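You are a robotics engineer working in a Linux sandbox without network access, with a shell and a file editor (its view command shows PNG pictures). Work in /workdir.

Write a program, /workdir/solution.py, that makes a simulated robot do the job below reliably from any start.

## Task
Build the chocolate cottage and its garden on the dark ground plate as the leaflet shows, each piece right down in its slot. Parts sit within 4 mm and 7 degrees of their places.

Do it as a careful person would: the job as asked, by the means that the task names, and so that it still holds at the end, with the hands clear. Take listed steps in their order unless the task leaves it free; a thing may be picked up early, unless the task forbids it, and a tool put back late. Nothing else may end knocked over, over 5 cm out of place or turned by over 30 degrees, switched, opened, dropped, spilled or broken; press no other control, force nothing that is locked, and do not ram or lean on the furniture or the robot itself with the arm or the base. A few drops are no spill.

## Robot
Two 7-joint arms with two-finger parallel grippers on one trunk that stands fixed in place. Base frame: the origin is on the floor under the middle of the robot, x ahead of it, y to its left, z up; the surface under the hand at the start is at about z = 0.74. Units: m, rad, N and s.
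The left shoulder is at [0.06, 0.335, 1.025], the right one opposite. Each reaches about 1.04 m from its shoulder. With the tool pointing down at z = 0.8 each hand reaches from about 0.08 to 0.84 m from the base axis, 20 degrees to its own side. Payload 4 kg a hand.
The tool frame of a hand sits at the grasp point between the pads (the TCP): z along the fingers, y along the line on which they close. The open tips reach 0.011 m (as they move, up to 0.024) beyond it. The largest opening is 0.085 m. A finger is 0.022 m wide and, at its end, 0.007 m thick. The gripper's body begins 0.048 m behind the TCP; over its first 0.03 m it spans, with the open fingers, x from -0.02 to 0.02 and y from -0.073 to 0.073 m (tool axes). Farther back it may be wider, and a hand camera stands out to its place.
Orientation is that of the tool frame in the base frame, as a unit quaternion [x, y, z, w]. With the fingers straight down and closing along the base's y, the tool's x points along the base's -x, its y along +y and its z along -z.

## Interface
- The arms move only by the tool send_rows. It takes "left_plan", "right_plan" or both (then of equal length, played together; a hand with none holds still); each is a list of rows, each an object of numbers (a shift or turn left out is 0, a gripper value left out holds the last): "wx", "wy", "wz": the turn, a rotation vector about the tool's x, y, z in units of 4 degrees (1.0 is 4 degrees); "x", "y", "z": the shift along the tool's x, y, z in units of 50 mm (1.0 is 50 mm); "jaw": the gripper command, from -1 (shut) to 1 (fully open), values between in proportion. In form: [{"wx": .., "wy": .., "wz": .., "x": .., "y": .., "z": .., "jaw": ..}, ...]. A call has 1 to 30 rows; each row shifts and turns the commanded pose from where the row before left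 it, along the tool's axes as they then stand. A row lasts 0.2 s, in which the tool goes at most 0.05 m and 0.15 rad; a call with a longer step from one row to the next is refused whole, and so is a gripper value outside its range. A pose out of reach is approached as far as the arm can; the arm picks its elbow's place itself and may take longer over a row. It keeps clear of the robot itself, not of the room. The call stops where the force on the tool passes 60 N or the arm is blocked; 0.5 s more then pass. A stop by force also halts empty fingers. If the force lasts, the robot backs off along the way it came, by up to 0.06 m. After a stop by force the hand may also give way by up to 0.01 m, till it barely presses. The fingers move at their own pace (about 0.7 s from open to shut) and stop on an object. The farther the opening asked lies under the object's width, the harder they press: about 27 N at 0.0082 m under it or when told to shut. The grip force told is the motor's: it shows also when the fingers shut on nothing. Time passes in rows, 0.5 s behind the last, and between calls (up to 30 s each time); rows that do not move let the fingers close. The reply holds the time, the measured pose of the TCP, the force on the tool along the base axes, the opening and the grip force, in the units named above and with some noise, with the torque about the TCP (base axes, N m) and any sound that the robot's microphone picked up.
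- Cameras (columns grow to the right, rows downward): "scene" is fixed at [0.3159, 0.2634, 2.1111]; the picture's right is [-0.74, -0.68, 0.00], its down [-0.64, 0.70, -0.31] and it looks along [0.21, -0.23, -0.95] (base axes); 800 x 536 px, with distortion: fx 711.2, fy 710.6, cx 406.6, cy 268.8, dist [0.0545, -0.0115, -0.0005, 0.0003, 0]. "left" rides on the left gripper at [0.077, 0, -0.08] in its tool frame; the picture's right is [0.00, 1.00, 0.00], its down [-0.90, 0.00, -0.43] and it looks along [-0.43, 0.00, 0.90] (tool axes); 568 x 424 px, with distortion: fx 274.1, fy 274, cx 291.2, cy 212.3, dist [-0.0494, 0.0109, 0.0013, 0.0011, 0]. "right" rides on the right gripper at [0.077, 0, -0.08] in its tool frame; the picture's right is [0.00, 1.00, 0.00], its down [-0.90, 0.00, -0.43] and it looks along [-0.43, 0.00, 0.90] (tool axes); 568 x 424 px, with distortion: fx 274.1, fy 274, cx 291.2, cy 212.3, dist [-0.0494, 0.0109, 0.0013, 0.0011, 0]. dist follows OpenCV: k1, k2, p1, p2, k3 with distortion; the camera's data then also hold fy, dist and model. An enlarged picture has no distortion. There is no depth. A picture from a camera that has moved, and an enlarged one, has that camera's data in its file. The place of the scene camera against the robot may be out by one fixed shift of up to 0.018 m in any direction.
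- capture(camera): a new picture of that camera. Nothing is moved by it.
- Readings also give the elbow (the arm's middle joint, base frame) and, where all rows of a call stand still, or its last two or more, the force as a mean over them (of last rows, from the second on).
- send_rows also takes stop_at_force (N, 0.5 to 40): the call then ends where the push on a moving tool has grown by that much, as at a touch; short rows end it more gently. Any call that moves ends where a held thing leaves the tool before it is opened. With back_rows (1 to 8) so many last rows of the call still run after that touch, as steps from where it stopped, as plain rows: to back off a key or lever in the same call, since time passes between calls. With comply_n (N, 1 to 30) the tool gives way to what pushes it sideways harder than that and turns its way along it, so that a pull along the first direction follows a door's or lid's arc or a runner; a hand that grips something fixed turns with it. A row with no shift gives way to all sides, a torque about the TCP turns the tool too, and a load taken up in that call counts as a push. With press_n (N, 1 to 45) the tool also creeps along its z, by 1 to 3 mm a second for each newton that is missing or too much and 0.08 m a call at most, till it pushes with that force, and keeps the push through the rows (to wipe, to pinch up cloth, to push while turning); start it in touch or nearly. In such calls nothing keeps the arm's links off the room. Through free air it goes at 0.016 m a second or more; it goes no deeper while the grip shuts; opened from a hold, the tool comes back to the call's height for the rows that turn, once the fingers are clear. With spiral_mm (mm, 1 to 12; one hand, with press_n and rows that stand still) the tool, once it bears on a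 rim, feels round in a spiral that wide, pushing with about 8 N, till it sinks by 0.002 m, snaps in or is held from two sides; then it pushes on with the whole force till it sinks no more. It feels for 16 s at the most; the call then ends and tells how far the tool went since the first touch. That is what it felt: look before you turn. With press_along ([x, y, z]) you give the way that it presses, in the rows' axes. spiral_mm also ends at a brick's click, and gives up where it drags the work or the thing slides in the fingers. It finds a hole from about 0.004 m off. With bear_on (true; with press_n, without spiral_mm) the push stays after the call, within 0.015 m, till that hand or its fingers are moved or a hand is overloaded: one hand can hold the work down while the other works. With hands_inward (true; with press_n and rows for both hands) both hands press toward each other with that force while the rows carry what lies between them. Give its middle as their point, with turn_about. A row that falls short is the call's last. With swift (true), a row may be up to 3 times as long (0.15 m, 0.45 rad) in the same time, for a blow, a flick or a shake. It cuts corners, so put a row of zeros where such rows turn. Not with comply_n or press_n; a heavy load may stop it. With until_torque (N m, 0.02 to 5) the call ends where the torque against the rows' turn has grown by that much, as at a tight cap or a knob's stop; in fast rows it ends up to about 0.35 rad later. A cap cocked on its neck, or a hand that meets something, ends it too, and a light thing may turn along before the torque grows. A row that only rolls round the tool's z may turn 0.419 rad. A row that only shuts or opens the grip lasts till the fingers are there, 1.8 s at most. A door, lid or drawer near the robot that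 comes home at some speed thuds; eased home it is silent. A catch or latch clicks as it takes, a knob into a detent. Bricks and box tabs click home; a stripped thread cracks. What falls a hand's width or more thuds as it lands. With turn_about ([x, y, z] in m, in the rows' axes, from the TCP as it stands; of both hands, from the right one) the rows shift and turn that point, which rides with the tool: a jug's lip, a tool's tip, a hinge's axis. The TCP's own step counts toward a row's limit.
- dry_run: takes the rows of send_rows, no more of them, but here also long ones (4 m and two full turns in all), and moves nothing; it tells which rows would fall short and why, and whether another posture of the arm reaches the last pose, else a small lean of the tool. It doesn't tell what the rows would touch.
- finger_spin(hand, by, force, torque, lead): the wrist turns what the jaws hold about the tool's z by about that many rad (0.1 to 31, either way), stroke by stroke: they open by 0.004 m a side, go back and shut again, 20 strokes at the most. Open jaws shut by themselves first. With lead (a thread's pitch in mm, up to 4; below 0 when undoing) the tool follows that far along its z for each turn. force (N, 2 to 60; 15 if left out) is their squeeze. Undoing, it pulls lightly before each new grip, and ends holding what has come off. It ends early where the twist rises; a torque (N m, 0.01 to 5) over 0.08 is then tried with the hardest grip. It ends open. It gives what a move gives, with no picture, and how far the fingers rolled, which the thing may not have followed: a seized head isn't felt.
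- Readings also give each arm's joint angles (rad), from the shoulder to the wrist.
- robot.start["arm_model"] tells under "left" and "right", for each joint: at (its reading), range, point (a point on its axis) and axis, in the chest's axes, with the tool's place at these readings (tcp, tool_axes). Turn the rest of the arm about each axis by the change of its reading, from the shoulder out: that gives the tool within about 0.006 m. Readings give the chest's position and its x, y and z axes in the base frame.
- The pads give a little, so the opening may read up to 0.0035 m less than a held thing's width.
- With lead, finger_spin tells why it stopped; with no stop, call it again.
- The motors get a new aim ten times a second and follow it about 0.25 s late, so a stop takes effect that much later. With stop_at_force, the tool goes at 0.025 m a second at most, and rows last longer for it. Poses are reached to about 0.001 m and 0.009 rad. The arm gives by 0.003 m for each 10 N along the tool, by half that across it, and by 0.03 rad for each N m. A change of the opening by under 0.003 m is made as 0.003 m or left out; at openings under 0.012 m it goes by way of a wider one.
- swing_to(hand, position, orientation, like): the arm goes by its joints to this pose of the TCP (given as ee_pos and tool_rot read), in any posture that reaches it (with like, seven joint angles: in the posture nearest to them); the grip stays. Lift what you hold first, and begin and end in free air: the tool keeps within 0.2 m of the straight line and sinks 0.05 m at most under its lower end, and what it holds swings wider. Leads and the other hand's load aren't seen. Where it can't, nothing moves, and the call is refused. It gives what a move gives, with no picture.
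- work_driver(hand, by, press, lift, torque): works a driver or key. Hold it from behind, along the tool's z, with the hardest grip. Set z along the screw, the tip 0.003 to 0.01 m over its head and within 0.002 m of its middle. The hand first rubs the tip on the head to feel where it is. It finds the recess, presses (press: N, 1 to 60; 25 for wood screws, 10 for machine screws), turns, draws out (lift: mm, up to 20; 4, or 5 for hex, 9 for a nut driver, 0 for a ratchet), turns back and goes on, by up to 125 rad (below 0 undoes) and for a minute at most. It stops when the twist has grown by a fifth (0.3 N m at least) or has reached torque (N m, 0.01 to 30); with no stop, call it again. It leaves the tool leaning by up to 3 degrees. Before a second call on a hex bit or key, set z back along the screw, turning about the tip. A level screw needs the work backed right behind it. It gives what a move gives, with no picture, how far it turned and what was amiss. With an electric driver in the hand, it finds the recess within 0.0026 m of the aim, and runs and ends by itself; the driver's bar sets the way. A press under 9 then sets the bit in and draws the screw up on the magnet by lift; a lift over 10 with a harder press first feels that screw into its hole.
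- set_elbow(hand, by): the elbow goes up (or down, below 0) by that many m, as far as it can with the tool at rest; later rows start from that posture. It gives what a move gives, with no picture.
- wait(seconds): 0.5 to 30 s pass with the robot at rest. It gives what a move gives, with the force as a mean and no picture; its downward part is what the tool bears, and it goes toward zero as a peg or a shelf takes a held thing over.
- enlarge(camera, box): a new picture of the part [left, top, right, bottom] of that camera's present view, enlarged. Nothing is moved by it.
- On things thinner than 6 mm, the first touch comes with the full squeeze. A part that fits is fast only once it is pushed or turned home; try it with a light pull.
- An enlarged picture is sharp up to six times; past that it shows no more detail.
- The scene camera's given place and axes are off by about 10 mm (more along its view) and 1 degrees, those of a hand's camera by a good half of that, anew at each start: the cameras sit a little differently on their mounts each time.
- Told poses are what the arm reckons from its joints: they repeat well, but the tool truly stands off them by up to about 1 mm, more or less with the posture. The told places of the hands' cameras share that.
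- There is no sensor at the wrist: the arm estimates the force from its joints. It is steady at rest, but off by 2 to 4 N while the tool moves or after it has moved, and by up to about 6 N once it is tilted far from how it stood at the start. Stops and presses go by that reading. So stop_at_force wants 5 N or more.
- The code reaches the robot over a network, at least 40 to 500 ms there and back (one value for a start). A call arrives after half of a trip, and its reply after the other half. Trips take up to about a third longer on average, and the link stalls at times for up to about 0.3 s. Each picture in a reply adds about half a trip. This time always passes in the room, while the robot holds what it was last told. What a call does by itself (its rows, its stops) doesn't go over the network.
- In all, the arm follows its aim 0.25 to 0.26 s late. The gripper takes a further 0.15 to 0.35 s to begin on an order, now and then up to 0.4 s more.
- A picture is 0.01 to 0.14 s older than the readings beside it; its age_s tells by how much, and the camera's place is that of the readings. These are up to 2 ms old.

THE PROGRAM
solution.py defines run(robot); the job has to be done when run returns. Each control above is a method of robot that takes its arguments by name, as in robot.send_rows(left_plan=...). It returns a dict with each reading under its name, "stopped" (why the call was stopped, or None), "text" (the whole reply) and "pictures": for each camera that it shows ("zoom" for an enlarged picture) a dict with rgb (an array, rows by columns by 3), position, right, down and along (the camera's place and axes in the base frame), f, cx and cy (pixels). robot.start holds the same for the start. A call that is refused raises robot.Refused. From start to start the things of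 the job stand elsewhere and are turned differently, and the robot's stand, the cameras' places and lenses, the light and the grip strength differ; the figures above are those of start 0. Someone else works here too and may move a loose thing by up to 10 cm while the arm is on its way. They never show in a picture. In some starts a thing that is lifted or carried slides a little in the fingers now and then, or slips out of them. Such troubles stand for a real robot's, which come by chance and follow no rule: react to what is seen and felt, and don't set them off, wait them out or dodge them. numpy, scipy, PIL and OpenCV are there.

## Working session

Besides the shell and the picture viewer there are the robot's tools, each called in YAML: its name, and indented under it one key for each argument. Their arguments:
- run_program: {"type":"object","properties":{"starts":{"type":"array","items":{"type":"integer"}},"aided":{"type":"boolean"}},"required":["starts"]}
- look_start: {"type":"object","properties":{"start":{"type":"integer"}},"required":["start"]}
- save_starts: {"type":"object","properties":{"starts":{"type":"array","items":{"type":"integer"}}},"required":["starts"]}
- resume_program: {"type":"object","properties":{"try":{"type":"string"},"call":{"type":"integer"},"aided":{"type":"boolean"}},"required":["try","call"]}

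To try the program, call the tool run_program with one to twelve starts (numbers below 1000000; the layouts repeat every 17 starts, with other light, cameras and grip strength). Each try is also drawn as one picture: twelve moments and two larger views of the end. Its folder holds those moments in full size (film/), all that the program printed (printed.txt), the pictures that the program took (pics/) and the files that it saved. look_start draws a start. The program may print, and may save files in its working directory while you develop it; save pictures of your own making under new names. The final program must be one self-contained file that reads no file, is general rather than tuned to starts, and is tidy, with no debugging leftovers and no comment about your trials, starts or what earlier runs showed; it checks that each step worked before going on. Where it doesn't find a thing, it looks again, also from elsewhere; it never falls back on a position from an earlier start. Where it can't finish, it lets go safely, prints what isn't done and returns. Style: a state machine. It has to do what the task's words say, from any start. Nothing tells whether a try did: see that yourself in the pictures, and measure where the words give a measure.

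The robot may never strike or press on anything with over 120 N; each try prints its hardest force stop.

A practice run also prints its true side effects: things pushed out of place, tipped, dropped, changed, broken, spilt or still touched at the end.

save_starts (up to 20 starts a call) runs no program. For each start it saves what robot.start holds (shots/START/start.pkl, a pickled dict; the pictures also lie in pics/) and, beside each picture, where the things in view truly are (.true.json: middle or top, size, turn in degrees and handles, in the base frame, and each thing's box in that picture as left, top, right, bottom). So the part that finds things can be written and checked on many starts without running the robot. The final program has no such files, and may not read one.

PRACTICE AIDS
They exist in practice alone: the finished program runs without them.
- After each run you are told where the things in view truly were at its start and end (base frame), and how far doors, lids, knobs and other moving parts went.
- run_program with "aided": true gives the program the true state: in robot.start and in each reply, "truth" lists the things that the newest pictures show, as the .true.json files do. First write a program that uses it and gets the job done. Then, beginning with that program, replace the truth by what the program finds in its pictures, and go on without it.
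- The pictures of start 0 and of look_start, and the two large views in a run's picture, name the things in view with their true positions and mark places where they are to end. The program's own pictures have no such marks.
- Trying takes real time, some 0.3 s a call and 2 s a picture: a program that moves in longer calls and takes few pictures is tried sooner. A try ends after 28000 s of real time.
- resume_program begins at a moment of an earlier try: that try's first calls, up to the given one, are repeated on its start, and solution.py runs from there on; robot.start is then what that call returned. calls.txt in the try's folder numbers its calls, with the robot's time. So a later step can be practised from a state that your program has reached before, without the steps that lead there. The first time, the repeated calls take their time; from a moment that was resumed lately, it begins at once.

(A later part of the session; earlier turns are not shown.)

```bash
cd /workdir; cat src/g_route.py; cat dev_log.py dev_inject.py replay.py
```

```text
# ---------------------------------------------------------------- ways through the air

CARRY_ROOM = 0.025      # between a carried piece, however it may come to hang, and what lies under it


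class Relief:
    """For each square centimetre of the bench, how high things stand near it and how much harm a fall there may do."""

    def __init__(self, things, plate, level):
        self.level, size = level, np.add(self.cells(BENCH[1]), 1)
        heights, crowd = np.full(size, level), np.zeros(size)
        for thing in things:
            points = apply(thing.pose, thing.shape.skin)
            np.maximum.at(heights, self.cells(points), points[:, 2])
            np.maximum.at(crowd, self.cells(points), bool(thing.kind.pinches) * (1 if thing.parent is plate else 0.3))
        front = min(thing.corners[:, 0].min() for thing in things if not thing.kind.pinches)
        ahead = BENCH[0, 0] + 0.01 * np.arange(size[0])[:, None]
        self.heights = maximum_filter(heights, 5)
        self.harms = gaussian_filter(maximum_filter(crowd, 5), 3) + 10 * np.maximum(ahead - 0.76, 0)
        self.harms += np.interp(ahead - front, (-0.12, -0.02, 0.03, 0.08, 0.13), (5, 3, 1, 0.25, 0))

    @staticmethod
    def cells(points):
        return tuple(np.rint((np.clip(points[..., k], *BENCH[:, k]) - BENCH[0, k]) / 0.01).astype(int) for k in (0, 1))

    def room(self, clouds):
        """How far each cloud of points stays above the things."""
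        return (clouds[..., 2] - self.heights[self.cells(clouds)]).min(-1)

    def harm(self, points):
        return self.harms[self.cells(points)]


class Router:
    """Ways for one arm that keep clear of the things and the other arm; swings keep above a floor as well."""

    LEDGES = ((0, 0), (0, 0.05), (0.05, 0.05), (0.02, 0.13), (0.11, 0.11))      # higher, and nearer to the shoulder

    def __init__(self, arm, other, things, floor):
        self.model, self.outline, self.envelope, self.floor = arm.model, arm.outline, arm.envelope, floor
        self.other = other.body
        self.things = things + self.other

    def line_is_clear(self, A, B):
        room = clearance(self.outline, [A] + line(A, B, 0.015, 0.08), self.things, 12 * MM)
        return room.min() > min(room[0], room[-1], 11 * MM) - MM

    def arms_are_apart(self, postures, tools, least=0.02):
        return (distances(self.model.bones(postures), self.other, 0.08).min() > 0.07
                and clearance(self.outline, tools, self.other, 0.03).min() > least)

    def is_high(self, cloud):
        return cloud[..., 2].min() > self.floor - 0.008

    def swing_is_clear(self, a, b):
        postures = np.linspace(a, b, 3 + int(np.abs(b - a).max() / 0.07))
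        tools = self.model.forward(postures)[0]
        places, cloud = tools[:, :3, 3], swept(self.envelope, tools)
        sinks = min(places[0, 2], places[-1, 2]) - places[:, 2].min()
        strays = cdist(places, np.linspace(places[0], places[-1], 20)).min(1).max()
        bulges = cloud[..., 0].max() - max(cloud[[0, -1], :, 0].max(), 0.8)
        return (sinks < 0.04 and strays < 0.17 and bulges < 0.025 and self.is_high(cloud)
                and cloud[..., 0].min() > 0.17 and self.arms_are_apart(postures, tools))

    def ledges(self, tool, posture):
        """Poses, with postures, in a straight line from this one, at which a swing may begin or end."""
        lack = max(self.floor - apply(tool, self.envelope)[:, 2].min(), 0)
        homeward, found = unit((self.model.shoulder - tool[:3, 3]) * (1, 1, 0)), []
        for higher, nearer in self.LEDGES:
            ledge = shift(Z * (lack + higher) + homeward * nearer) @ tool
            if not lack + higher + nearer:
                found.append((tool, posture))
            elif self.model.spare_reach(ledge) > 0.012 and self.line_is_clear(tool, ledge):
                found += [(ledge, q) for q in self.model.solve(ledge, posture)]
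        return found

    def swings(self, postures, halvings):
        """The postures by which the arm swings through these, where need be with a stop halfway; or None."""
        stops = []
        for a, b in zip(postures, postures[1:]):
            part = [b] if self.swing_is_clear(a, b) else None
            if halvings and not part:
                tools = self.model.forward([a, (a + b) / 2, b])[0]
                half = pose(tools[1, :3, :3], tools[::2, :3, 3].mean(0))
                half = raised(half, max(self.floor + 0.02 - apply(half, self.envelope)[:, 2].min(), 0))
                for q in self.model.solve(half, (a + b) / 2):
                    part = self.swings([a, q, b], halvings - 1) if np.isfinite(self.model.strain(q)[0]) else None
            if not part:
                return None
            stops += part
        return stops

    def route(self, tool, posture, goal, last, detour=False):
        """Legs of (pose, posture to swing to or None for a straight line); None where there is no way."""
        if np.abs(last - posture).max() < 0.35 and self.line_is_clear(tool, goal):
            return [(goal, None)]
        pairs = sorted(product(self.ledges(tool, posture), self.ledges(goal, last)),
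                       key=lambda pair: gap(tool, pair[0][0])[0] + gap(goal, pair[1][0])[0])
        for by_rest, halvings in [(False, 0), (False, 2), (True, 2)][2 * detour:]:
            for (out, a), (back, b) in pairs:
                stops = self.swings([a] + [self.model.rest((a[6] + b[6]) / 2)] * by_rest + [b], halvings)
                if stops:
                    swings = [(self.model.forward(q)[0][0], q) for q in stops[:-1]] + [(back, b)]
                    return [(out, None)] * (out is not tool) + swings + [(goal, None)] * (back is not goal)
        return None


class Carrier(Router):
    """Ways in short swings that keep a load low, and over places where a fall would do little harm."""

    def __init__(self, arm, other, things, floor, relief):
        super().__init__(arm, other, things, floor)
        self.relief, self.middle = relief, apply(arm.load.local, arm.load.shape.middle)

    def is_high(self, cloud):
        return self.relief.room(cloud).min() > CARRY_ROOM - 0.012

    def route(self, tool, posture, goal, last, detour=False):
        """The way ends above the goal where the load could touch something there, were it to slide."""
        start, end = apply(np.array([tool, goal]), self.middle)
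        count = 1 + detour + round(max(np.linalg.norm(end - start) / 0.13, np.abs(last - posture).max()))
        share = np.linspace(0, 1, 4 * count + 1)[:, None]
        seeds = posture + (last - posture) * share
        turned = self.model.forward(seeds)[0]
        bends = product(np.arange(-0.12, 0.13, 0.04), np.arange(-0.12, 0.13, 0.04), [0]) if count > 1 else [(0, 0, 0)]
        tracks = [start + (end - start) * share + 4 * share * (1 - share) * bend for bend in bends]
        tracks.sort(key=lambda track: self.relief.harm(track).mean() + 2 * np.linalg.norm(np.diff(track, axis=0), axis=1).sum())
        for track, extra in product(tracks[:20], (0, 0.04)):
            tools = turned.copy()
            tools[:, :3, 3] += track - apply(turned, self.middle)
            needed = tools[:, 2, 3] + CARRY_ROOM - self.relief.room(swept(self.envelope, tools))
            stops = tools[::4].copy()
            stops[:, 2, 3] = maximum_filter(needed, 9)[::4] + extra
            stops[[0, -1], 2, 3] = np.maximum(stops[[0, -1], 2, 3], tools[[0, -1], 2, 3])
            postures = self.model.solve(stops, seeds[::4])
            if (len(postures) == len(stops) and np.isfinite(self.model.strain(postures[1:])).all()
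                    and all(self.swing_is_clear(*ends) for ends in zip(postures, postures[1:]))):
                arrival = raised(goal, max(needed[-1] - goal[2, 3], 0))
                return ([(stops[0], None)] * bool(stops[0, 2, 3] > tool[2, 3] + 4 * MM) + list(zip(stops[1:], postures[1:]))
                        + [(arrival, None)] * bool(stops[-1, 2, 3] > arrival[2, 3] + MM))
        return None


def lookout(arm, focus, distance, elevation, azimuth, roll=0):
    """The tool pose from which the camera looks at the focus; the azimuth counts from the robot to the arm's side."""
    toward = turn(Z, -arm.side * azimuth) @ turn(Y, elevation) @ shift(-distance * X) @ pose(np.c_[Y, Z, X])
    return shift(focus) @ toward @ turn(Z, roll) @ inv(arm.mount.local)
# ---- development trailer: logs, state pickles
import pickle, time, io, base64, traceback, os
np.set_printoptions(precision=2, suppress=True, linewidth=200)
HOUSE_RACK, GARDEN_RACK = RACKS
_KINDS = {k.name: k for k in list(globals().values()) if isinstance(k, Kind)}
_SHAPES = {**{k.name: k.shape for k in _KINDS.values()}, "table": TABLE}
_STEPS = leaflet_steps()
_D = dict(calls=0, pics=0, states=0, replies=[], robot=None, out=None, t=0.0, save=True)
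STOP_AT, RESUME = None, None


def log(*a):
    line_ = " ".join(str(v) for v in a)
    if _D["out"]:
        _D["out"].write(line_ + "\n"); _D["out"].flush()
    else:
        print(line_)


class _Pk(pickle.Pickler):
    def persistent_id(self, o):
        if isinstance(o, Kind): return ("kind", o.name)
        if isinstance(o, Step): return ("step", o.name)
        if isinstance(o, State): return ("state", o.name)
        if isinstance(o, Shape): return ("shape", [n for n, s in _SHAPES.items() if s is o][0])
        if isinstance(o, type) and o.__name__ in globals() and globals()[o.__name__] is o and o.__module__ == Job.__module__: return ("class", o.__name__)
        if o is _D["robot"]: return ("robot", 0)
        if isinstance(o, np.ndarray) and o.ndim == 3 and o.size > 100000: return ("none", 0)


class _Un(pickle.Unpickler):
    def persistent_load(self, p):
        k, n = p
        return dict(kind=lambda: _KINDS[n], shape=lambda: _SHAPES[n], robot=lambda: _D["robot"], none=lambda: None, state=lambda: State[n],
                    step=lambda: [s for s in _STEPS if s.name == n][0], **{"class": lambda: globals()[n]})[k]()


def _dumps(o):
    f = io.BytesIO(); _Pk(f).dump(o); return f.getvalue()


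def _loads(b):
    return _Un(io.BytesIO(b)).load()


_call = Rig.call
def _logged_call(self, control, **a):
    try:
        r = _call(self, control, **a)
    except Refusal as e:
        log("   REFUSED", str(e)[:230]); _D["replies"].append((control, str(e))); raise
    _D["calls"] += 1
    slim = {k: v for k, v in r.items() if k != "pictures"}
    slim["pictures"] = {c: {**{k: v for k, v in p.items() if k != "rgb"}, "index": _D["pics"]} for c, p in r.get("pictures", {}).items()}
    _D["pics"] += len(slim["pictures"]); _D["replies"].append((control, slim)); _D["t"] = r.get("time_s", _D["t"])
    if "truth" in r and r["truth"]: _D["truth"] = r["truth"]
    if control in ("send_rows", "swing_to"):
        h = a.get("hand") or ("left" if "left_plan" in a else "right"); rows = a.get(h + "_plan", [])
        snd = [l for l in r["text"].splitlines() if "sound" in l.lower() or "heard" in l.lower()]
        log(f"   {_D['calls']} {control[:5]} {h[0]} n{len(rows)}", "jaw" if rows and "jaw" in rows[0] else "", np.array(r[h + "_ee_pos"]) * 1000, "F", np.round(r[h + "_force"]), "open", round(r[h + "_opening"] * 1000, 1),
            r[h + "_gripper_force"], "t", round(_D["t"]), ("STOP " + str(r["stopped"])[:150]) if r["stopped"] else "", *snd,
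            ("dq %.2f" % np.abs(np.array(r[h + "_joint angles"]) - a["like"]).max()) if "like" in a else "")
    return r
Rig.call = _logged_call

_agreement = agreement
def agreement(views, traced, plain=True):
    r = _agreement(views, traced, plain)
    if not plain: return r
    if not (_D.get("quiet") and r[0] > 0.7): log(f"      agree {traced[0].kind.name} {r[0]:.2f} n{r[1]} pic{_D['pics']}", *[np.round(v.station.change / np.repeat([MM, DEG], 3), 1) for v in views if len(traced) > 1 or not traced[0].kind.pinches])
    if "hook" in _D: _D["hook"](views, traced, r)
    return r

_measure = Job.measure
def _logged_measure(self, wide=False):
    _measure(self, wide)
    seat, h, stray = self.offset(); p = self.plan.piece; u = np.repeat([MM, DEG], 3)
    log(f"    MEASURE h {h / MM:.1f} stray {stray / MM:.2f} off", untwist(inv(seat) @ p.pose) / u, "inhand", untwist(p.local @ self.plan.place.grip) / u, "plate", untwist(self.cell.plate.pose)[[0, 1, 5]] / u[[0, 1, 5]])
Job.measure = _logged_measure


def _pose_text(t):
    T = t.pose
    return f"{t.kind.name} {np.round(t.middle * 1000, 1)} yaw {np.degrees(np.arctan2(T[1, 0], T[0, 0])):.1f} tilt {np.degrees(np.arccos(np.clip(T[2, 2], -1, 1))):.1f}"


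def _wrap(state):
    name = state.name.lower(); method = getattr(Job, name)
    def wrapped(self):
        _D["states"] += 1; n = _D["states"]; t0 = time.process_time()
        if _D["save"]:
            open(f"s{n:03d}.pkl", "wb").write(_dumps((self, {k: _D[k] for k in ("calls", "pics", "states")}, len(_D["replies"]))))
        log(f"== {n} {state.name} [{self.todo[0].name if self.todo else ''}] call {_D['calls']} t {_D['t']:.0f} cpu {t0:.0f}")
        if STOP_AT and STOP_AT(self): return State.DONE
        try:
            nxt = method(self)
        except Setback as e:
            log("  SETBACK", e); raise
        finally:
            if _D["save"]: pickle.dump(_D["replies"], open("replies.pkl", "wb"))
        if state is State.SURVEY:
            for t in self.cell.things:
                if t.parent is None or t in self.cell.strays: log("   ", _pose_text(t))
            log("    level", self.cell.level, *[untwist(inv(a.nominal) @ a.mount.local) / np.repeat([MM, DEG], 3) for a in self.cell.arms.values()])
        if state is State.CHOOSE and nxt in (State.LOCATE, State.CARRY, State.HAND_OVER, State.SET_DOWN):
            p = self.plan; d = lambda w: "-" if w is None else "w%.0f tilt %.0f back %.0f rise %.0f" % (w.width / MM, np.degrees(np.arccos(-(w.part @ w.grip)[2, 2])), w.back / MM, w.rise / MM)
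            log(f"    PLAN {p.cost:.1f} {p.picker.hand} {d(p.pick)} -> {p.placer.hand} {d(p.place)} {'RELAY %s' % np.round(p.place.part[:2, 3] * 1000) if p.relayed else ''}{'MEET %s' % np.round(p.meeting.part[:3, 3] * 1000) if p.meeting else ''} cpu {time.process_time() - t0:.1f}")
        if state in (State.LOCATE, State.CHECK):
            p = self.plan.piece; log("    AT", _pose_text(p))
            if state is State.CHECK:
                st = self.step
                log("    SEAT", st.name, untwist(inv(p.kind.nearest(self.cell.plate.pose @ st.seat, p.pose)) @ p.pose) / np.repeat([MM, DEG], 3))
            for t in _D.get("truth", []):
                if np.linalg.norm(np.array(t["centre"]) - p.middle) < 0.012: log("    TRUE", t["name"], np.array(t["centre"]) * 1000, t["yaw"], t["tilt"])
        return nxt
    setattr(Job, name, wrapped)
for _s in State:
    if _s is not State.DONE: _wrap(_s)


def run(robot):
    _D["robot"], _D["out"] = robot, open("log.txt", "w")
    if RESUME:
        job, d, _ = _loads(base64.b64decode(RESUME)); _D.update(calls=d["calls"], states=d["states"] - 1)
        if "left_ee_pos" in robot.start: job.cell.rig.reading = robot.start
    else:
        job = Job(robot); job.steps = _STEPS; job.step = _STEPS[0]
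    _D['job'] = job
    try:
        job.run()
    except Exception:
        log(traceback.format_exc()); print(traceback.format_exc()[-900:])
    print("END t", _D["t"], "calls", _D["calls"], "pics", _D["pics"], "cpu", round(time.process_time()))
# ---- development trailer: lets pieces fall on purpose, to practise the recovery
INJECT = dict(share=0.4, steps=None, done=set(), due=None, rng=None)
_grip, _move = Arm.grip, Arm.move
def _inj_grip(self, piece, way):
    INJECT["due"] = None
    _grip(self, piece, way)
    rng = INJECT["rng"] = INJECT["rng"] or np.random.default_rng(int(abs(self.rig.robot.start["pictures"]["left"]["f"]) * 1e4) if "left" in self.rig.robot.start.get("pictures", {}) else 1)
    name = _D["job"].step.name
    if name not in INJECT["done"] and (name in INJECT["steps"] if INJECT["steps"] else rng.random() < INJECT["share"]):
        INJECT["due"] = int(rng.integers(1, 6))
    INJECT["done"].add(name)
def _inj_move(self, control, **a):
    r = _move(self, control, **a)
    rows = a.get(self.hand + "_plan", [{}])
    if self.load and INJECT["due"] and "jaw" not in rows[0] and _D["job"].state in (State.PICK, State.CARRY, State.HAND_OVER, State.SET_DOWN):
        INJECT["due"] -= 1
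        if not INJECT["due"]:
            log("  INJECT", _pose_text(self.load))
            way = INJECT["rng"].normal(0, 0.12, 3) * (1, 1, 0) * (self.load.corners[:, 2].min() > 0.8) + Z * 0.1
            x, y, z = map(float, self.tool[:3, :3].T @ way)
            self.rig.call("send_rows", **{self.hand + "_plan": [dict(x=x, y=y, z=z, jaw=min(1, 2 * (self.width + 0.008) / FULL_OPENING - 1))] * 4})
            self.rig.call("wait", seconds=1)
            self.asked = -1; held, self.load = self.load, None
            self.set_jaws(FULL_OPENING); self.go(raised(self.tool, 0.05)); self.load = held; self.stand_at(self.tool)
            raise Setback(f"the {held.kind.name} was let fall")
    return r
Arm.grip, Arm.move = _inj_grip, _inj_move
"""replay.py RUN STATE [count]: re-runs states offline on the recorded replies; overlays go to v/o*.png"""
import sys,glob,pickle,os
sys.path.insert(0,'/workdir')
exec(''.join(open(f).read() for f in sorted(glob.glob('/workdir/src/*.py')))+open('/workdir/dev_log.py').read())
from mont import mont
def overlay(view,traced,gain=1.5):
    im=np.clip(view.rgb*gain,0,255).astype(np.uint8)[...,::-1].copy()
    tr=Trace(view,traced)
    if len(tr.points):
        s,o=tr.scan(5); ok=(s*(np.abs(o)<(1.2+0.35*tr.per_mm)[:,None])).max(1)>np.where(tr.plain,0.3,0.15)
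        for p,k,m in zip(tr.pixels,ok,tr.plain): cv2.circle(im,tuple(np.rint(p*8).astype(int)),8,((0,255,0) if k else (0,0,255)) if m else (255,200,0),-1,cv2.LINE_AA,3)
    return im
class Replay:
    class Refused(Exception): pass
    def __init__(self,run,at):
        self.replies=pickle.load(open(run+'/replies.pkl','rb')); self.at=at
        self.files=[f for f in sorted(glob.glob(run+'/pics/*.png'),key=lambda f:int(os.path.basename(f).split('_')[0])) if not os.path.basename(f).startswith('000')]
    def picture(self,p):
        p=dict(p); p['rgb']=cv2.imread(self.files[p['index']])[...,::-1].copy(); return p
    def __getattr__(self,control):
        def f(**a):
            pic=control in('capture','enlarge')
            while (self.replies[self.at][0] in('capture','enlarge'))!=pic:
                if not pic: return self.last()
                self.at+=1
            c,r=self.replies[self.at]; self.at+=1
            if isinstance(r,str): raise self.Refused(r)
            r=dict(r); ps=[self.picture(p) for p in r['pictures'].values()]
            r['pictures']={n:p for p in ps for n in('zoom','left','right')} if False else ({('zoom' if control=='enlarge' else a['camera']):ps[0]} if ps else {})
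            return r
        return f
    def last(self):
        return [r for c,r in self.replies[:self.at] if not isinstance(r,str) and 'left_ee_pos' in r][-1]
def load(run,n):
    run=glob.glob(f'/workdir/runs/{run}')[0]; R=Replay(run,0); _D['robot']=R; _D['save']=False
    job,d,at=_loads(open(f'{run}/s{n:03d}.pkl','rb').read()); R.at=at; _D.update(d); _D['states']-=1
    for a in job.cell.arms.values():
        pass
    if not hasattr(job,"stage"): job.stage=0; job.__dict__.pop("narrows",0)
    return job,R
IMS=[]
def hook(views,traced,r):
    for v in views: IMS.append((overlay(v,traced),f'{traced[0].kind.name[:12]} {r[0]:.2f}'))
if __name__=='__main__':
    job,R=load(sys.argv[1],int(sys.argv[2])); _D['hook']=hook
    try:
        for _ in range(int(sys.argv[3]) if len(sys.argv)>3 else 1): job.state=getattr(job,job.state.name.lower())()
    except (Setback,IndexError) as e: print('ENDED',repr(e))
    for f in glob.glob('/workdir/v/o*.png'): os.remove(f)
    for k in range(0,len(IMS),4): mont([i for i,_ in IMS[k:k+4]],2,f'/workdir/v/o{k//4}.png',1,[l for _,l in IMS[k:k+4]])
    print(len(IMS),'overlays')
```

```bash
cd /workdir; cat src/d_vision.py src/d_vision2.py src/d_vision3.py; cat sm.py
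```

```text
# ---------------------------------------------------------------- fitting models to the edges in pictures

TONES = np.array([(3, 0, 1 / 3), (-3, -3, 1 / 3), (0, 3, 1 / 3)])     # from log colour to two hues and the brightness
DARKNESS = 12                                                         # added to colours before their log is taken


class Sight:
    """A pinhole camera on its mount at a station of the tool, with the things that it may show."""

    def __init__(self, f, centre, size, station, mount, things):
        self.f, self.centre, self.size = float(f), np.array(centre, float), np.array(size)
        self.station, self.mount, self.things = station, mount, things

    @property
    def pose(self):
        return self.station.local @ self.mount.local

    def project(self, points):
        local = apply(inv(self.pose), points)
        return self.f * local[..., :2] / np.maximum(local[..., 2:], 1e-3) + self.centre, local[..., 2]

    def rays(self, pixels):
        flat = (np.atleast_2d(pixels) - self.centre) / self.f
        return unit(np.c_[flat, np.ones(len(flat))]) @ self.pose[:3, :3].T

    def shows(self, pixels, margin=3):
        return ((pixels >= margin) & (pixels < self.size - 1 - margin)).all(-1)


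class View(Sight):
    """A sight with its picture, freed of distortion."""

    def __init__(self, picture, station, mount, things):
        self.rgb = np.asarray(picture["rgb"], np.float32)[..., :3]
        super().__init__(picture["f"], (picture["cx"], picture["cy"]), self.rgb.shape[1::-1], station, mount, things)
        if picture.get("dist") is not None:
            lens = np.array([[self.f, 0, self.centre[0]], [0, picture["fy"], self.centre[1]], [0, 0, 1]])
            plain = lens.copy()
            plain[1, 1] = self.f
            self.rgb = cv2.undistort(self.rgb, lens, np.asarray(picture["dist"], float), None, plain)

    def sample(self, pixels):
        pixels = pixels.astype(np.float32)
        return cv2.remap(self.rgb, pixels[..., 0], pixels[..., 1], cv2.INTER_LINEAR, borderMode=cv2.BORDER_REPLICATE)


def outline_points(sight, thing, spacing=7):
    """Points along the thing's outlines and creases that face the camera, with their directions in the picture."""
    T = thing.pose
    a, b, n1, n2 = thing.shape.edges.transpose(1, 0, 2)
    to_eye = apply(inv(T), sight.pose[:3, 3]) - a
    front1, front2 = (n1 * to_eye).sum(1) > 0, (n2 * to_eye).sum(1) > 0
    chosen = (front1 != front2) | (front1 & ((n1 * n2).sum(1) < 0.6))
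    a, b = apply(T, a[chosen]), apply(T, b[chosen])
    (pa, da), (pb, db) = sight.project(a), sight.project(b)
    length = np.where(np.minimum(da, db) > 0.02, np.linalg.norm(pb - pa, axis=1), 0)
    counts = np.where(length > 2.5, np.clip(length // spacing, 1, 150), 0).astype(int)
    edge = np.repeat(np.arange(len(a)), counts)
    share = (np.arange(len(edge)) - np.repeat(np.cumsum(counts) - counts, counts) + 0.5) / counts[edge]
    points, along = a[edge] + (b - a)[edge] * share[:, None], unit(pb - pa)[edge]
    inside = sight.shows(sight.project(points)[0], 4)
    return points[inside], along[inside]


class Trace:
    """The edges of some things that a sight should show, and what its picture shows across each of them."""

    def __init__(self, sight, traced):
        self.sight, self.traced, eye = sight, traced, sight.pose[:3, 3]
        outlines = [outline_points(sight, thing) for thing in traced]
        points, along = (np.vstack(v) for v in zip(*outlines))
        owner = np.repeat(np.arange(len(traced)), [len(p) for p, _ in outlines])
        pixels, across = sight.project(points)[0], along[:, ::-1] * [-1, 1]
        rays = sight.rays(np.vstack([pixels + aside * across for aside in (0, -0.9, 0.9, -3.2, 3.2)]))
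        things = traced + [thing for thing in sight.things if thing not in traced]
        depth, colour, normal = [np.split(v, 5) for v in cast(things, eye, rays)]
        seen = depth[0] > np.linalg.norm(points - eye, axis=1) - 0.25 * MM
        contrast = np.log((PALETTE[colour[2]] + DARKNESS) / (PALETTE[colour[1]] + DARKNESS)) @ TONES
        jump = np.abs(np.minimum(depth[1], 9) - np.minimum(depth[2], 9)) > 6 * MM
        plain = contrast.any(1) & (colour[1] == colour[3]) & (colour[2] == colour[4])
        keep = seen & (contrast.any(1) | jump | ((normal[1] * normal[2]).sum(1) < 0.6))
        self.points, self.owner, self.pixels, self.along, self.across, self.contrast, self.plain = (
            v[keep] for v in (points, owner, pixels, along, across, contrast, plain))
        self.per_mm = sight.f * MM / sight.project(self.points)[1]
        self.noise = np.hypot(0.5, 0.12 * self.per_mm)

    def rates(self, frames):
        """By how many pixels each edge moves across itself for a change of each frame."""
        sight = self.sight
        aside = ((self.pixels - sight.centre) * self.across).sum(1) / sight.f
        pull = (np.c_[self.across, -aside] * (self.per_mm / MM)[:, None]) @ sight.pose[:3, :3].T
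        columns = []
        for frame in frames:
            riding = np.array([frame in thing.chain for thing in self.traced], float)[self.owner]
            T = (sight.pose if frame is sight.mount else frame.pose) @ frame.pivot
            rates = np.c_[pull @ T[:3, :3], np.cross(self.points - T[:3, 3], pull) @ T[:3, :3]]
            columns.append(rates * (riding - (frame in (sight.station, sight.mount)))[:, None])
        return np.hstack(columns)

    def scan(self, reach):
        """Strength (0 to 1, at peaks only) and exact offset of the picture's edges across each model edge."""
        steps = np.arange(-reach - 3, reach + 4)
        ray = self.pixels[:, None] + steps[None, :, None] * self.across[:, None]
        profile = np.mean([self.sight.sample(ray + k * self.along[:, None]) for k in (-2, -1, 0, 1, 2)], axis=0)
        smooth, gradient = gaussian_filter1d(profile, 1.0, axis=1) + DARKNESS, gaussian_filter1d(profile, 1.0, axis=1, order=1)
        slope, level = (gradient / smooth) @ TONES, smooth.mean(2)
        hue_step, light_step = np.linalg.norm(self.contrast[:, :2], axis=1, keepdims=True), self.contrast[:, 2:]
        hue = (slope[..., :2] * unit(self.contrast[:, None, :2])).sum(2)
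        light = np.where(np.abs(light_step) > 0.7, slope[..., 2] * np.sign(light_step), np.abs(slope[..., 2]))
        trust = hue_step / (hue_step + np.abs(light_step) + 0.15)       # shadows change the light, but not the hue
        rise = trust * hue + (1 - trust) * np.where(trust > 0.7, np.minimum(light, 3 * hue), light)
        faint = np.maximum(0.06 * (trust * hue_step + (1 - trust) * np.abs(light_step)), 0.012 + 2.5 / level)
        before, here, after = (np.linalg.norm(gradient[:, k:k - 6], axis=2) for k in (2, 3, 4))
        peak = (here >= before) & (here > after) & (rise[:, 3:-3] > 0) & self.sight.shows(ray[:, 3:-3], 1)
        strength = np.where(peak, (rise ** 2 / (rise ** 2 + faint ** 2))[:, 3:-3], 0)
        fine = np.where(peak, (before - after) / np.minimum(2 * (before - 2 * here + after), -1e-6), 0)
        return strength * np.where(self.plain, 1, 0.5)[:, None], steps[3:-3] + fine


def trace_all(views, traced):
    return [trace for trace in (Trace(view, traced) for view in views) if len(trace.points)]


def best_step(rates, strength, now, spread):
    """Cross-entropy search for the change that lays the most model edges on edges of the pictures."""
    rng = np.random.default_rng(0)
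    some = rng.permutation(len(rates))[:600]
    rates, strength = rates[some], strength[some]
    rows, reach = np.arange(len(rates)), strength.shape[1] // 2
    best, centre, root = np.zeros(len(now)), np.zeros(len(now)), np.diag(1.3 * spread)
    offsets = np.arange(2 * reach + 1)
    for _ in range(6):
        blur = max(1.2, 0.22 * np.median(np.linalg.norm(rates @ root, axis=1)))
        kernel = np.exp(-0.5 * (np.subtract.outer(offsets, offsets) / blur) ** 2)
        table = np.zeros((len(rates), 2 * reach + 3), np.float32)
        for k in offsets:
            table[:, k + 1] = (strength * kernel[k]).max(1)
        tries = np.vstack([best, centre + rng.standard_normal((1200, len(now))) @ root.T])
        cells = np.clip(np.rint(tries @ rates.T).astype(int) + reach + 1, 0, 2 * reach + 2)
        score = table[rows, cells].mean(1) - 0.002 * (((tries + now) / spread) ** 2).sum(1)
        elite = tries[np.argsort(-score)[:50]]
        best, centre = elite[0], elite[:15].mean(0)
        root = np.linalg.cholesky(np.cov(elite.T) + np.diag((0.02 * spread) ** 2))
    return best


def fit(views, frames, traced, searches=1, rounds=2):
    """Changes the freed frames till the traced things lie on the pictures' edges: by wide searches, then finely."""
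    spread = np.concatenate([frame.spread for frame in frames])
    for wide in [True] * searches + [False] * rounds:
        traces = trace_all(views, traced)
        if not traces:
            return
        rates, noise = np.vstack([t.rates(frames) for t in traces]), np.concatenate([t.noise for t in traces])
        reach = int(np.clip(3 * np.percentile(np.linalg.norm(rates * spread, axis=1), 90), 8, 80)) if wide else 8
        strength, offset = (np.vstack(v) for v in zip(*[t.scan(reach) for t in traces]))
        now = np.concatenate([frame.change for frame in frames])
        step = best_step(rates, strength, now, spread) if wide else np.zeros(len(now))
        for slack in (5, 3.5, 2.5, 2, 1.5, 1.5):
            miss = offset - (rates @ step)[:, None]
            belief = strength * np.exp(-0.5 * (miss / (slack * noise)[:, None]) ** 2)
            pick = np.arange(len(rates)), belief.argmax(1)
            weighted = rates.T * (belief[pick] / (3 * noise) ** 2)
            step = np.linalg.solve(weighted @ rates + np.diag(spread ** -2.0), weighted @ offset[pick] - now / spread ** 2)
        for frame, change in zip(frames, step.reshape(-1, 6)):
            frame.change = frame.change + change


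def agreement(views, traced, plain=True):
    """The share of the things' plain colour edges, or else of the others, that the pictures show, and how many there should be."""
    hits = []
    for trace in trace_all(views, traced):
        strength, offset = trace.scan(5)
        close = np.abs(offset) < (1.2 + 0.35 * trace.per_mm)[:, None]
        hits += list(((strength * close).max(1) > (0.3 if plain else 0.15))[trace.plain == plain])
    return (float(np.mean(hits)) if hits else 0.0), len(hits)


def support(views, traced):
    """The agreement, which counts for less where few edges show."""
    share, count = agreement(views, traced)
    return share * min(count / 20, 1)


def refind(views, thing, doubts):
    """Fits a freed thing under ever wider doubts (price, spread, turn about y); gives the price of the one borne out."""
    verdicts, base = [], thing.base
    for price, spread, degrees in doubts:
        if not verdicts or max(verdict[0] for verdict in verdicts) < 0.93 - price:
            thing.base, thing.change = base @ thing.pivot @ turn(Y, degrees) @ inv(thing.pivot), np.zeros(6)
            fit(views, [thing.allow(spread)], [thing], searches=1 + (price > 0.1) + (price > 0.2))
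            share = support(views, [thing])
            if not verdicts or share > 0.5 + price:
                verdicts.append((share - price, price, thing.base, thing.change, thing.spread))
    _, price, thing.base, thing.change, thing.spread = max(verdicts, key=lambda verdict: verdict[0])
    return price


def exposure(sight, things):
    """The share of the things' edges that nothing else hides."""
    bare = Sight(sight.f, sight.centre, sight.size, sight.station, sight.mount, [])
    return len(Trace(sight, things).points) / max(len(Trace(bare, things).points), 1)


def information(sight, thing):
    """How much a sight would tell about the freed thing's pose."""
    trace = Trace(sight, [thing])
    rates = trace.rates([thing])
    weight = np.clip(np.linalg.norm(trace.contrast, axis=1), 0.05, np.where(trace.plain, 1, 0.3))
    return (rates.T * weight / (3 * trace.noise) ** 2) @ rates


# ---------------------------------------------------------------- finding things by their colours

BENCH = np.array([(0.42, -0.72), (1.06, 0.72)])
SHADES = [COLOUR_ID[name] for name in ("dark", "milk", "black", "slot")]


def tones(rgb):
    """Two hues and the brightness, on log scales."""
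    rgb = np.log(np.concatenate([rgb, rgb.mean(-1, keepdims=True)], axis=-1) + 4)
    return np.stack([rgb[..., 0] - rgb[..., 1], rgb[..., 2] - rgb[..., 1], rgb[..., 3]], axis=-1)


def unlikeness(seen, colour):
    """How unlike a colour of the palette these tones are; shade and paleness count for little."""
    known = tones(PALETTE[colour])
    off, strength, way = seen - known, np.hypot(*known[:2]), unit(known[:2] + 1e-6)
    grain = 0.015 + 0.01 * np.exp(np.log(PALETTE[0, 0]) - seen[..., 2])
    along, across = grain + 0.22 * strength, grain + 0.06 * strength
    light = off[..., 2] / np.where(off[..., 2] < 0, 0.5, 0.28)
    return ((off[..., :2] @ way / along) ** 2 + (off[..., :2] @ (way[::-1] * (1, -1)) / across) ** 2 + light ** 2
            + 2 * np.log(along * across / 0.025 ** 2))


@lru_cache(maxsize=4)
def colour_classes(view):
    """For each pixel the nearest colour of the palette, judged against the bright grey of the table."""
    seen = tones(cv2.GaussianBlur(view.rgb, (0, 0), 0.9))
    bright = seen[seen[..., 2] > np.percentile(seen[..., 2], 97) - 0.5]
    grey = bright[np.argsort(np.hypot(*bright[:, :2].T))[:len(bright) // 2]]
    seen += tones(PALETTE[0]) - np.median(grey, axis=0)
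    colours = np.array([colour for name, colour in COLOUR_ID.items() if name not in ("robot", "slot")])
    return colours[np.argmin([unlikeness(seen, colour) for colour in colours], axis=0)]


def draw(sight, things, shrink=1):
    """The things' colours as the sight would show them, -1 elsewhere."""
    canvas = np.full(tuple(-(-sight.size[::-1] // shrink)), -1, np.int16)
    to_camera, patches = inv(sight.pose), []
    for thing in things:
        T = thing.pose
        for s in thing.shape.bulk:
            local = apply(to_camera @ T, s.points)
            if local[:, 2].min() > 0.01:
                pixels = (sight.f * local[:, :2] / local[:, 2:] + sight.centre) / shrink
                patches.append((apply(T, s.points)[:, 2].max(), s.colour, np.clip(pixels, -4000, 4000)))
    for _, colour, pixels in sorted(patches, key=lambda patch: patch[0]):
        cv2.fillConvexPoly(canvas, cv2.convexHull(np.rint(pixels * 4).astype(np.int32)), colour, cv2.LINE_8, 2)
    return canvas


def on_level(sight, pixel, z):
    eye, ray = sight.pose[:3, 3], sight.rays(np.array(pixel, float))[0]
    return eye + ray * (z - eye[2]) / min(ray[2], -0.05)


def blobs(view, shape):
    """The picture's colour classes, the pixels that known things may account for, and blobs of the shape's colours."""
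    colours = [s.colour for s in sorted(shape.bulk, key=lambda s: -np.prod(s.high - s.low))]
    colours = colours[:1] + [c for c in colours if c != COLOUR_ID["cream"]]
    classes, shades = colour_classes(view), SHADES * (COLOUR_ID["dark"] in colours)
    classes = np.where(np.isin(classes, shades), COLOUR_ID["dark"], classes)
    known = np.isin(draw(view, view.things), colours + shades + [COLOUR_ID["black"], COLOUR_ID["robot"]])
    known = cv2.dilate(known.astype(np.uint8), np.ones((5, 5), np.uint8)) > 0
    wanted = cv2.morphologyEx((np.isin(classes, colours) & ~known).astype(np.uint8), cv2.MORPH_OPEN, np.ones((2, 2), np.uint8))
    _, labels, stats, _ = cv2.connectedComponentsWithStats(wanted)
    hulls = [cv2.convexHull(cv2.findNonZero((labels == k).astype(np.uint8))) for k in np.argsort(-stats[1:, 4])[:25] + 1]
    return classes, known, [cv2.fillConvexPoly(np.zeros(labels.shape, np.uint8), hull, 1) > 0 for hull in hulls]


def guesses(view, kind, level):
    """For each blob that the kind may be, resting as usual on the table, the poses that cover it best; the likeliest first."""
    shape, found = kind.shape, []
    classes, known, areas = blobs(view, shape)
    shrink = 2 if shape.radius > 0.06 else 1
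    classes, shown = classes[::shrink, ::shrink], ~known[::shrink, ::shrink]

    def centre(mask, z):
        moments = cv2.moments(mask.astype(np.uint8))
        return on_level(view, np.array([moments["m10"], moments["m01"]]) / max(moments["m00"], 1) * shrink, z)

    for area in (area[::shrink, ::shrink] & shown for area in areas):
        spot, covers = centre(area, level), []
        if area.sum() < 12 or (spot[:2] < BENCH[0]).any() or (spot[:2] > BENCH[1]).any():
            continue
        for heading in np.arange(0, 360 / kind.turns, 15):
            T = kind.resting(kind.rests[0], heading, level)
            middle = apply(T, shape.middle)
            target = centre(area, middle[2])
            T = shift(target - middle) @ T
            cover = (draw(view, [Thing(shape, T)], shrink) >= 0) & shown
            if not 0.25 < area.sum() / max(cover.sum(), 1) < 3:
                break
            T = shift(target - centre(cover, middle[2])) @ T
            drawn = draw(view, [Thing(shape, T)], shrink)
            cover = (drawn >= 0) & shown
            covers.append((((cover & area).sum() + (cover & (drawn == classes)).sum()) / 2 / (cover | area).sum(), T))
        covers.sort(key=lambda entry: -entry[0])
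        if covers and covers[0][0] > 0.35:
            found.append((covers[0][0], [T for share, T in covers[:6] if share > covers[0][0] - 0.12]))
    return [poses for _, poses in sorted(found, key=lambda entry: -entry[0])]


# ---------------------------------------------------------------- finding a fallen piece, however it lies

STRANGE = 17        # the unlikeness above which a pixel is taken to show something else altogether
BLURS = (0, 2, 5)   # a coarse search lets the evidence spread by so many pixels


class Evidence:
    """How much each pixel of a view speaks for a colour, against the one that the known things would show there."""

    def __init__(self, view, colours):
        self.f, self.centre, self.to_camera = view.f / 2, (view.centre - 0.5) / 2, inv(view.pose)
        self.size = view.size // 2
        seen = tones(cv2.resize(view.rgb[:2 * self.size[1], :2 * self.size[0]], self.size, interpolation=cv2.INTER_AREA))
        rays = view.rays(np.indices(self.size[::-1])[::-1].reshape(2, -1).T * 2 + 0.5)
        depth, expected, _ = (v.reshape(seen.shape[:2] + v.shape[1:]) for v in cast(view.things, view.pose[:3, 3], rays))
        self.depth = (depth.ravel() * (rays @ view.pose[:3, 2])).astype(np.float32)
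        plain = ~np.isin(expected, [COLOUR_ID["black"], COLOUR_ID["robot"]])
        seen = seen - np.median((seen - tones(PALETTE)[expected])[plain if plain.any() else ~plain], axis=0)
        usual, square = np.full(expected.shape, STRANGE, float), np.ones((3, 3), np.uint8)
        for colour in np.unique(expected):
            near = cv2.dilate((expected == colour).astype(np.uint8), square) > 0
            usual[near] = np.minimum(usual[near], unlikeness(seen[near], colour))
        mixed = cv2.morphologyEx(expected.astype(np.uint8), cv2.MORPH_GRADIENT, square) > 0
        self.gains = np.zeros((len(BLURS), len(PALETTE), usual.size), np.float32)
        for (level, blur), colour in product(enumerate(BLURS), colours):
            gain = np.minimum(np.tanh((usual - unlikeness(seen, colour)) / 4), ~mixed)
            for _ in range(2 * blur):
                gain = np.maximum(gain, cv2.dilate(np.where(gain > 0.1, gain, -1), square) - 1 / blur)
            self.gains[level, colour] = np.maximum(gain, -1 / (1 + blur)).ravel()

    def at(self, local, colours, level):
        """The gain at points in the camera's frame, and whether the view shows them at all."""
        depth = np.maximum(local[..., 2], 0.01)
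        u, v = (np.rint(self.f * local[..., k] / depth + self.centre[k]).astype(int) for k in (0, 1))
        inside = (u >= 0) & (u < self.size[0]) & (v >= 0) & (v < self.size[1])
        cells = np.where(inside, v * self.size[0] + u, 0)
        shown = inside & (depth < self.depth[cells] + 2 * MM)
        return self.gains[level, colours, cells] * shown, shown

    def score(self, poses, points, normals, colours, level):
        """For each pose of the speckle, the gain summed over the area that it would cover."""
        poses = (self.to_camera @ poses).astype(np.float32)
        local = swept(points.astype(np.float32), poses)
        facing = np.maximum(-(unit(poses[:, :3, 3])[:, None] @ poses[:, :3, :3])[:, 0] @ normals.T, 0)
        return (self.at(local, colours, level)[0] * facing).mean(1)


class Ground:
    """A box of space in which a piece is sought, with each place's distance from the known things."""

    def __init__(self, things, low, high, shape):
        self.low, self.high, self.step = low, high, max((high - low).max() / 130, MM)
        self.origin = low - shape.radius
        grid = np.mgrid[tuple(slice(a, b, self.step) for a, b in zip(self.origin, high + shape.radius))]
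        self.room = distances(grid.reshape(3, -1).T, things, 0.025).reshape(grid.shape[1:])
        tips = shape.corners[ConvexHull(shape.corners).vertices]
        self.points = np.vstack([tips[::len(tips) // 30 + 1], shape.speckle[0][:90]])
        self.centre = shape.skin.mean(0)

    def at(self, points):
        cells = np.clip(np.rint((points - self.origin) / self.step).astype(int), 0, np.array(self.room.shape) - 1)
        return self.room[cells[..., 0], cells[..., 1], cells[..., 2]]

    def unrest(self, poses):
        """For each pose, how far the piece is from resting: sunk into something, or unsupported on one side."""
        cloud, angles = swept(self.points, poses), np.arange(6) * 60 * DEG
        room = self.at(cloud)
        ahead = (cloud - apply(poses, self.centre)[:, None])[..., :2] @ np.array([np.cos(angles), np.sin(angles)])
        unsupported = np.where(ahead > -3 * MM, room[..., None], 1).min(1).max(1)
        return np.maximum(np.maximum(-2 * room.min(1), unsupported) - self.step, 0)


def jolted(poses, pivot, sizes, rng):
    """The poses, each shifted and turned about its pivot at random."""
    rots = Rotation.from_rotvec(rng.normal(0, sizes[1], (len(poses), 3))).as_matrix()
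    out = poses.copy()
    out[:, :3, :3] = rots @ poses[:, :3, :3]
    out[:, :3, 3] += apply(poses, pivot) - apply(out, pivot) + rng.normal(0, sizes[0], (len(poses), 3))
    return out


def likely_poses(views, kind, ground, hints):
    """Distinct poses at which the kind rests on the ground and explains the views' odd colours, the best first."""
    shape, rng = kind.shape, np.random.default_rng(0)
    points, normals, colours = shape.speckle
    evidence = [Evidence(view, np.unique(colours)) for view in views]

    def score(poses, count, size, level):
        middles = apply(poses, shape.middle)
        outside = np.linalg.norm(middles - np.clip(middles, ground.low, ground.high), axis=1)
        gains = np.sort([e.score(poses, points[:count], normals[:count], colours[:count], level) for e in evidence], axis=0)
        gains[-1] = np.minimum(gains[-1], 3 * gains[-2] + 0.03)      # one view alone does not tell how far a thing is
        belief = 1 / (1 + (ground.unrest(poses) / (4 * MM + size * shape.radius)) ** 2)
        return np.minimum(gains.mean(0), gains.mean(0) * belief) - 5 * outside

    def improve(poses, sizes, count, blur):
        for k, size in enumerate(sizes):
            level = round(blur * (1 - k / len(sizes)) ** 0.7)
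            tries = np.concatenate([poses[:, None], jolted(np.repeat(poses, 23, axis=0), shape.middle, (
                size * shape.radius * 0.5, size), rng).reshape(-1, 23, 4, 4)], axis=1)
            scores = score(tries.reshape(-1, 4, 4), count, size, level).reshape(len(poses), -1)
            poses = tries[np.arange(len(poses)), scores.argmax(1)]
        kept, cloud = [], swept(points[:60], poses)
        for k in np.argsort(-scores.max(1)):
            alike = swept(points[:60], poses[k] @ kind.symmetries)
            if all(np.linalg.norm(alike - cloud[j], axis=2).mean(1).min() > 0.15 * shape.radius for j in kept):
                kept.append(k)
        return poses[kept]

    def seeds(colour, level):
        """Poses that put a point of this colour where the views agree on it, the best first."""
        gains, shown = np.sum([e.at(apply(e.to_camera, spots), colour, 0) for e in evidence], axis=0)
        chosen = np.repeat(np.argsort(-gains / (shown + 1.5))[:1000], 12)
        poses, anchors = np.tile(np.eye(4), (len(chosen), 1, 1)), rng.choice(points[colours == colour], len(chosen))
        lying = Rotation.from_euler("xz", np.c_[rng.choice((0, 90, 180, 270), len(poses)), rng.uniform(0, 360, len(poses))], True)
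        poses[:, :3, :3] = np.where(rng.random((len(poses), 1, 1)) < 0.6, lying.as_matrix(), Rotation.random(len(poses), rng).as_matrix())
        poses[:, :3, 3] = spots[chosen] - np.einsum("kij,kj->ki", poses[:, :3, :3], anchors)
        return poses[np.argsort(-score(poses, 100, 0.3, level))[:50]]

    spots = rng.uniform(ground.low, ground.high, (1000000, 3))
    spots = spots[np.argsort(np.abs(ground.at(spots) - 0.01))[:200000]]
    poses = np.vstack([improve(seeds(colour, level), np.geomspace(0.3, 0.08, 10), 120, level)[:4]
                       for colour in np.unique(colours) if np.mean(colours == colour) > 0.15 for level in (0, 2)])
    flips = [shift(shape.middle) @ turn(axis, degrees) @ shift(-shape.middle) for axis in (X, Y, Z) for degrees in (90, 180, 270)]
    poses = improve(np.array(hints + [T @ flip for T in poses for flip in [np.eye(4)] + flips]), np.geomspace(0.2, 0.04, 10), 200, 1)[:14]
    poses = improve(poses, np.geomspace(0.08, 0.015, 16), 500, 0)
    return list(zip(score(poses, 500, 0, 0), poses))
"""sm.py RUN [from_state] [to_state]: compact log summary"""
import sys,re,glob
for run in sorted(glob.glob(f'/workdir/runs/{sys.argv[1]}')):
    a=int(sys.argv[2]) if len(sys.argv)>2 else 0; b=int(sys.argv[3]) if len(sys.argv)>3 else 9999
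    print('#',run.split('/')[-1]); n=0; cur=''; ag=[]
    def flush():
        global cur
        if cur: print(cur)
        cur=''
    for l in open(run+'/log.txt'):
        l=l.rstrip(); m=re.match(r'== (\d+) (\w+) \[(.*)\] call (\d+) t (\d+)',l)
        if m: n=int(m[1])
        if not a<=n<=b: continue
        if m:
            if m[2]=='CHOOSE': flush(); cur=f'{n} {m[3]} t{m[5]}:'
            elif m[2] in('ALIGN','INSERT'): cur+=' '+m[2][0]
            elif m[2] in('RECOVER','SURVEY','INSPECT','GIVE_UP','SET_DOWN'): cur+=f' {n}{m[2]}'
        elif 'PLAN' in l: cur+=' '+re.sub(r'ight|eft|tilt |back |rise |cpu ','',l.strip()[5:])+' |'
        elif 'MEASURE' in l: m=re.search(r'h (\S+) stray (\S+)',l); cur+=f' {float(m[1]):.0f}/{float(m[2]):.1f}'
        elif 'SEAT' in l: cur+=' SEAT'+re.sub(r'\s+',' ',l[l.index('['):])
        elif 'SETBACK' in l or 'REFUSED' in l: cur+=f' !!{n} '+l.strip()[:110]
        elif 'INJECT' in l: cur+=' INJ'
        elif 'STOP' in l: cur+='*'
        elif 'Error' in l: cur+=' '+l
    flush()
```

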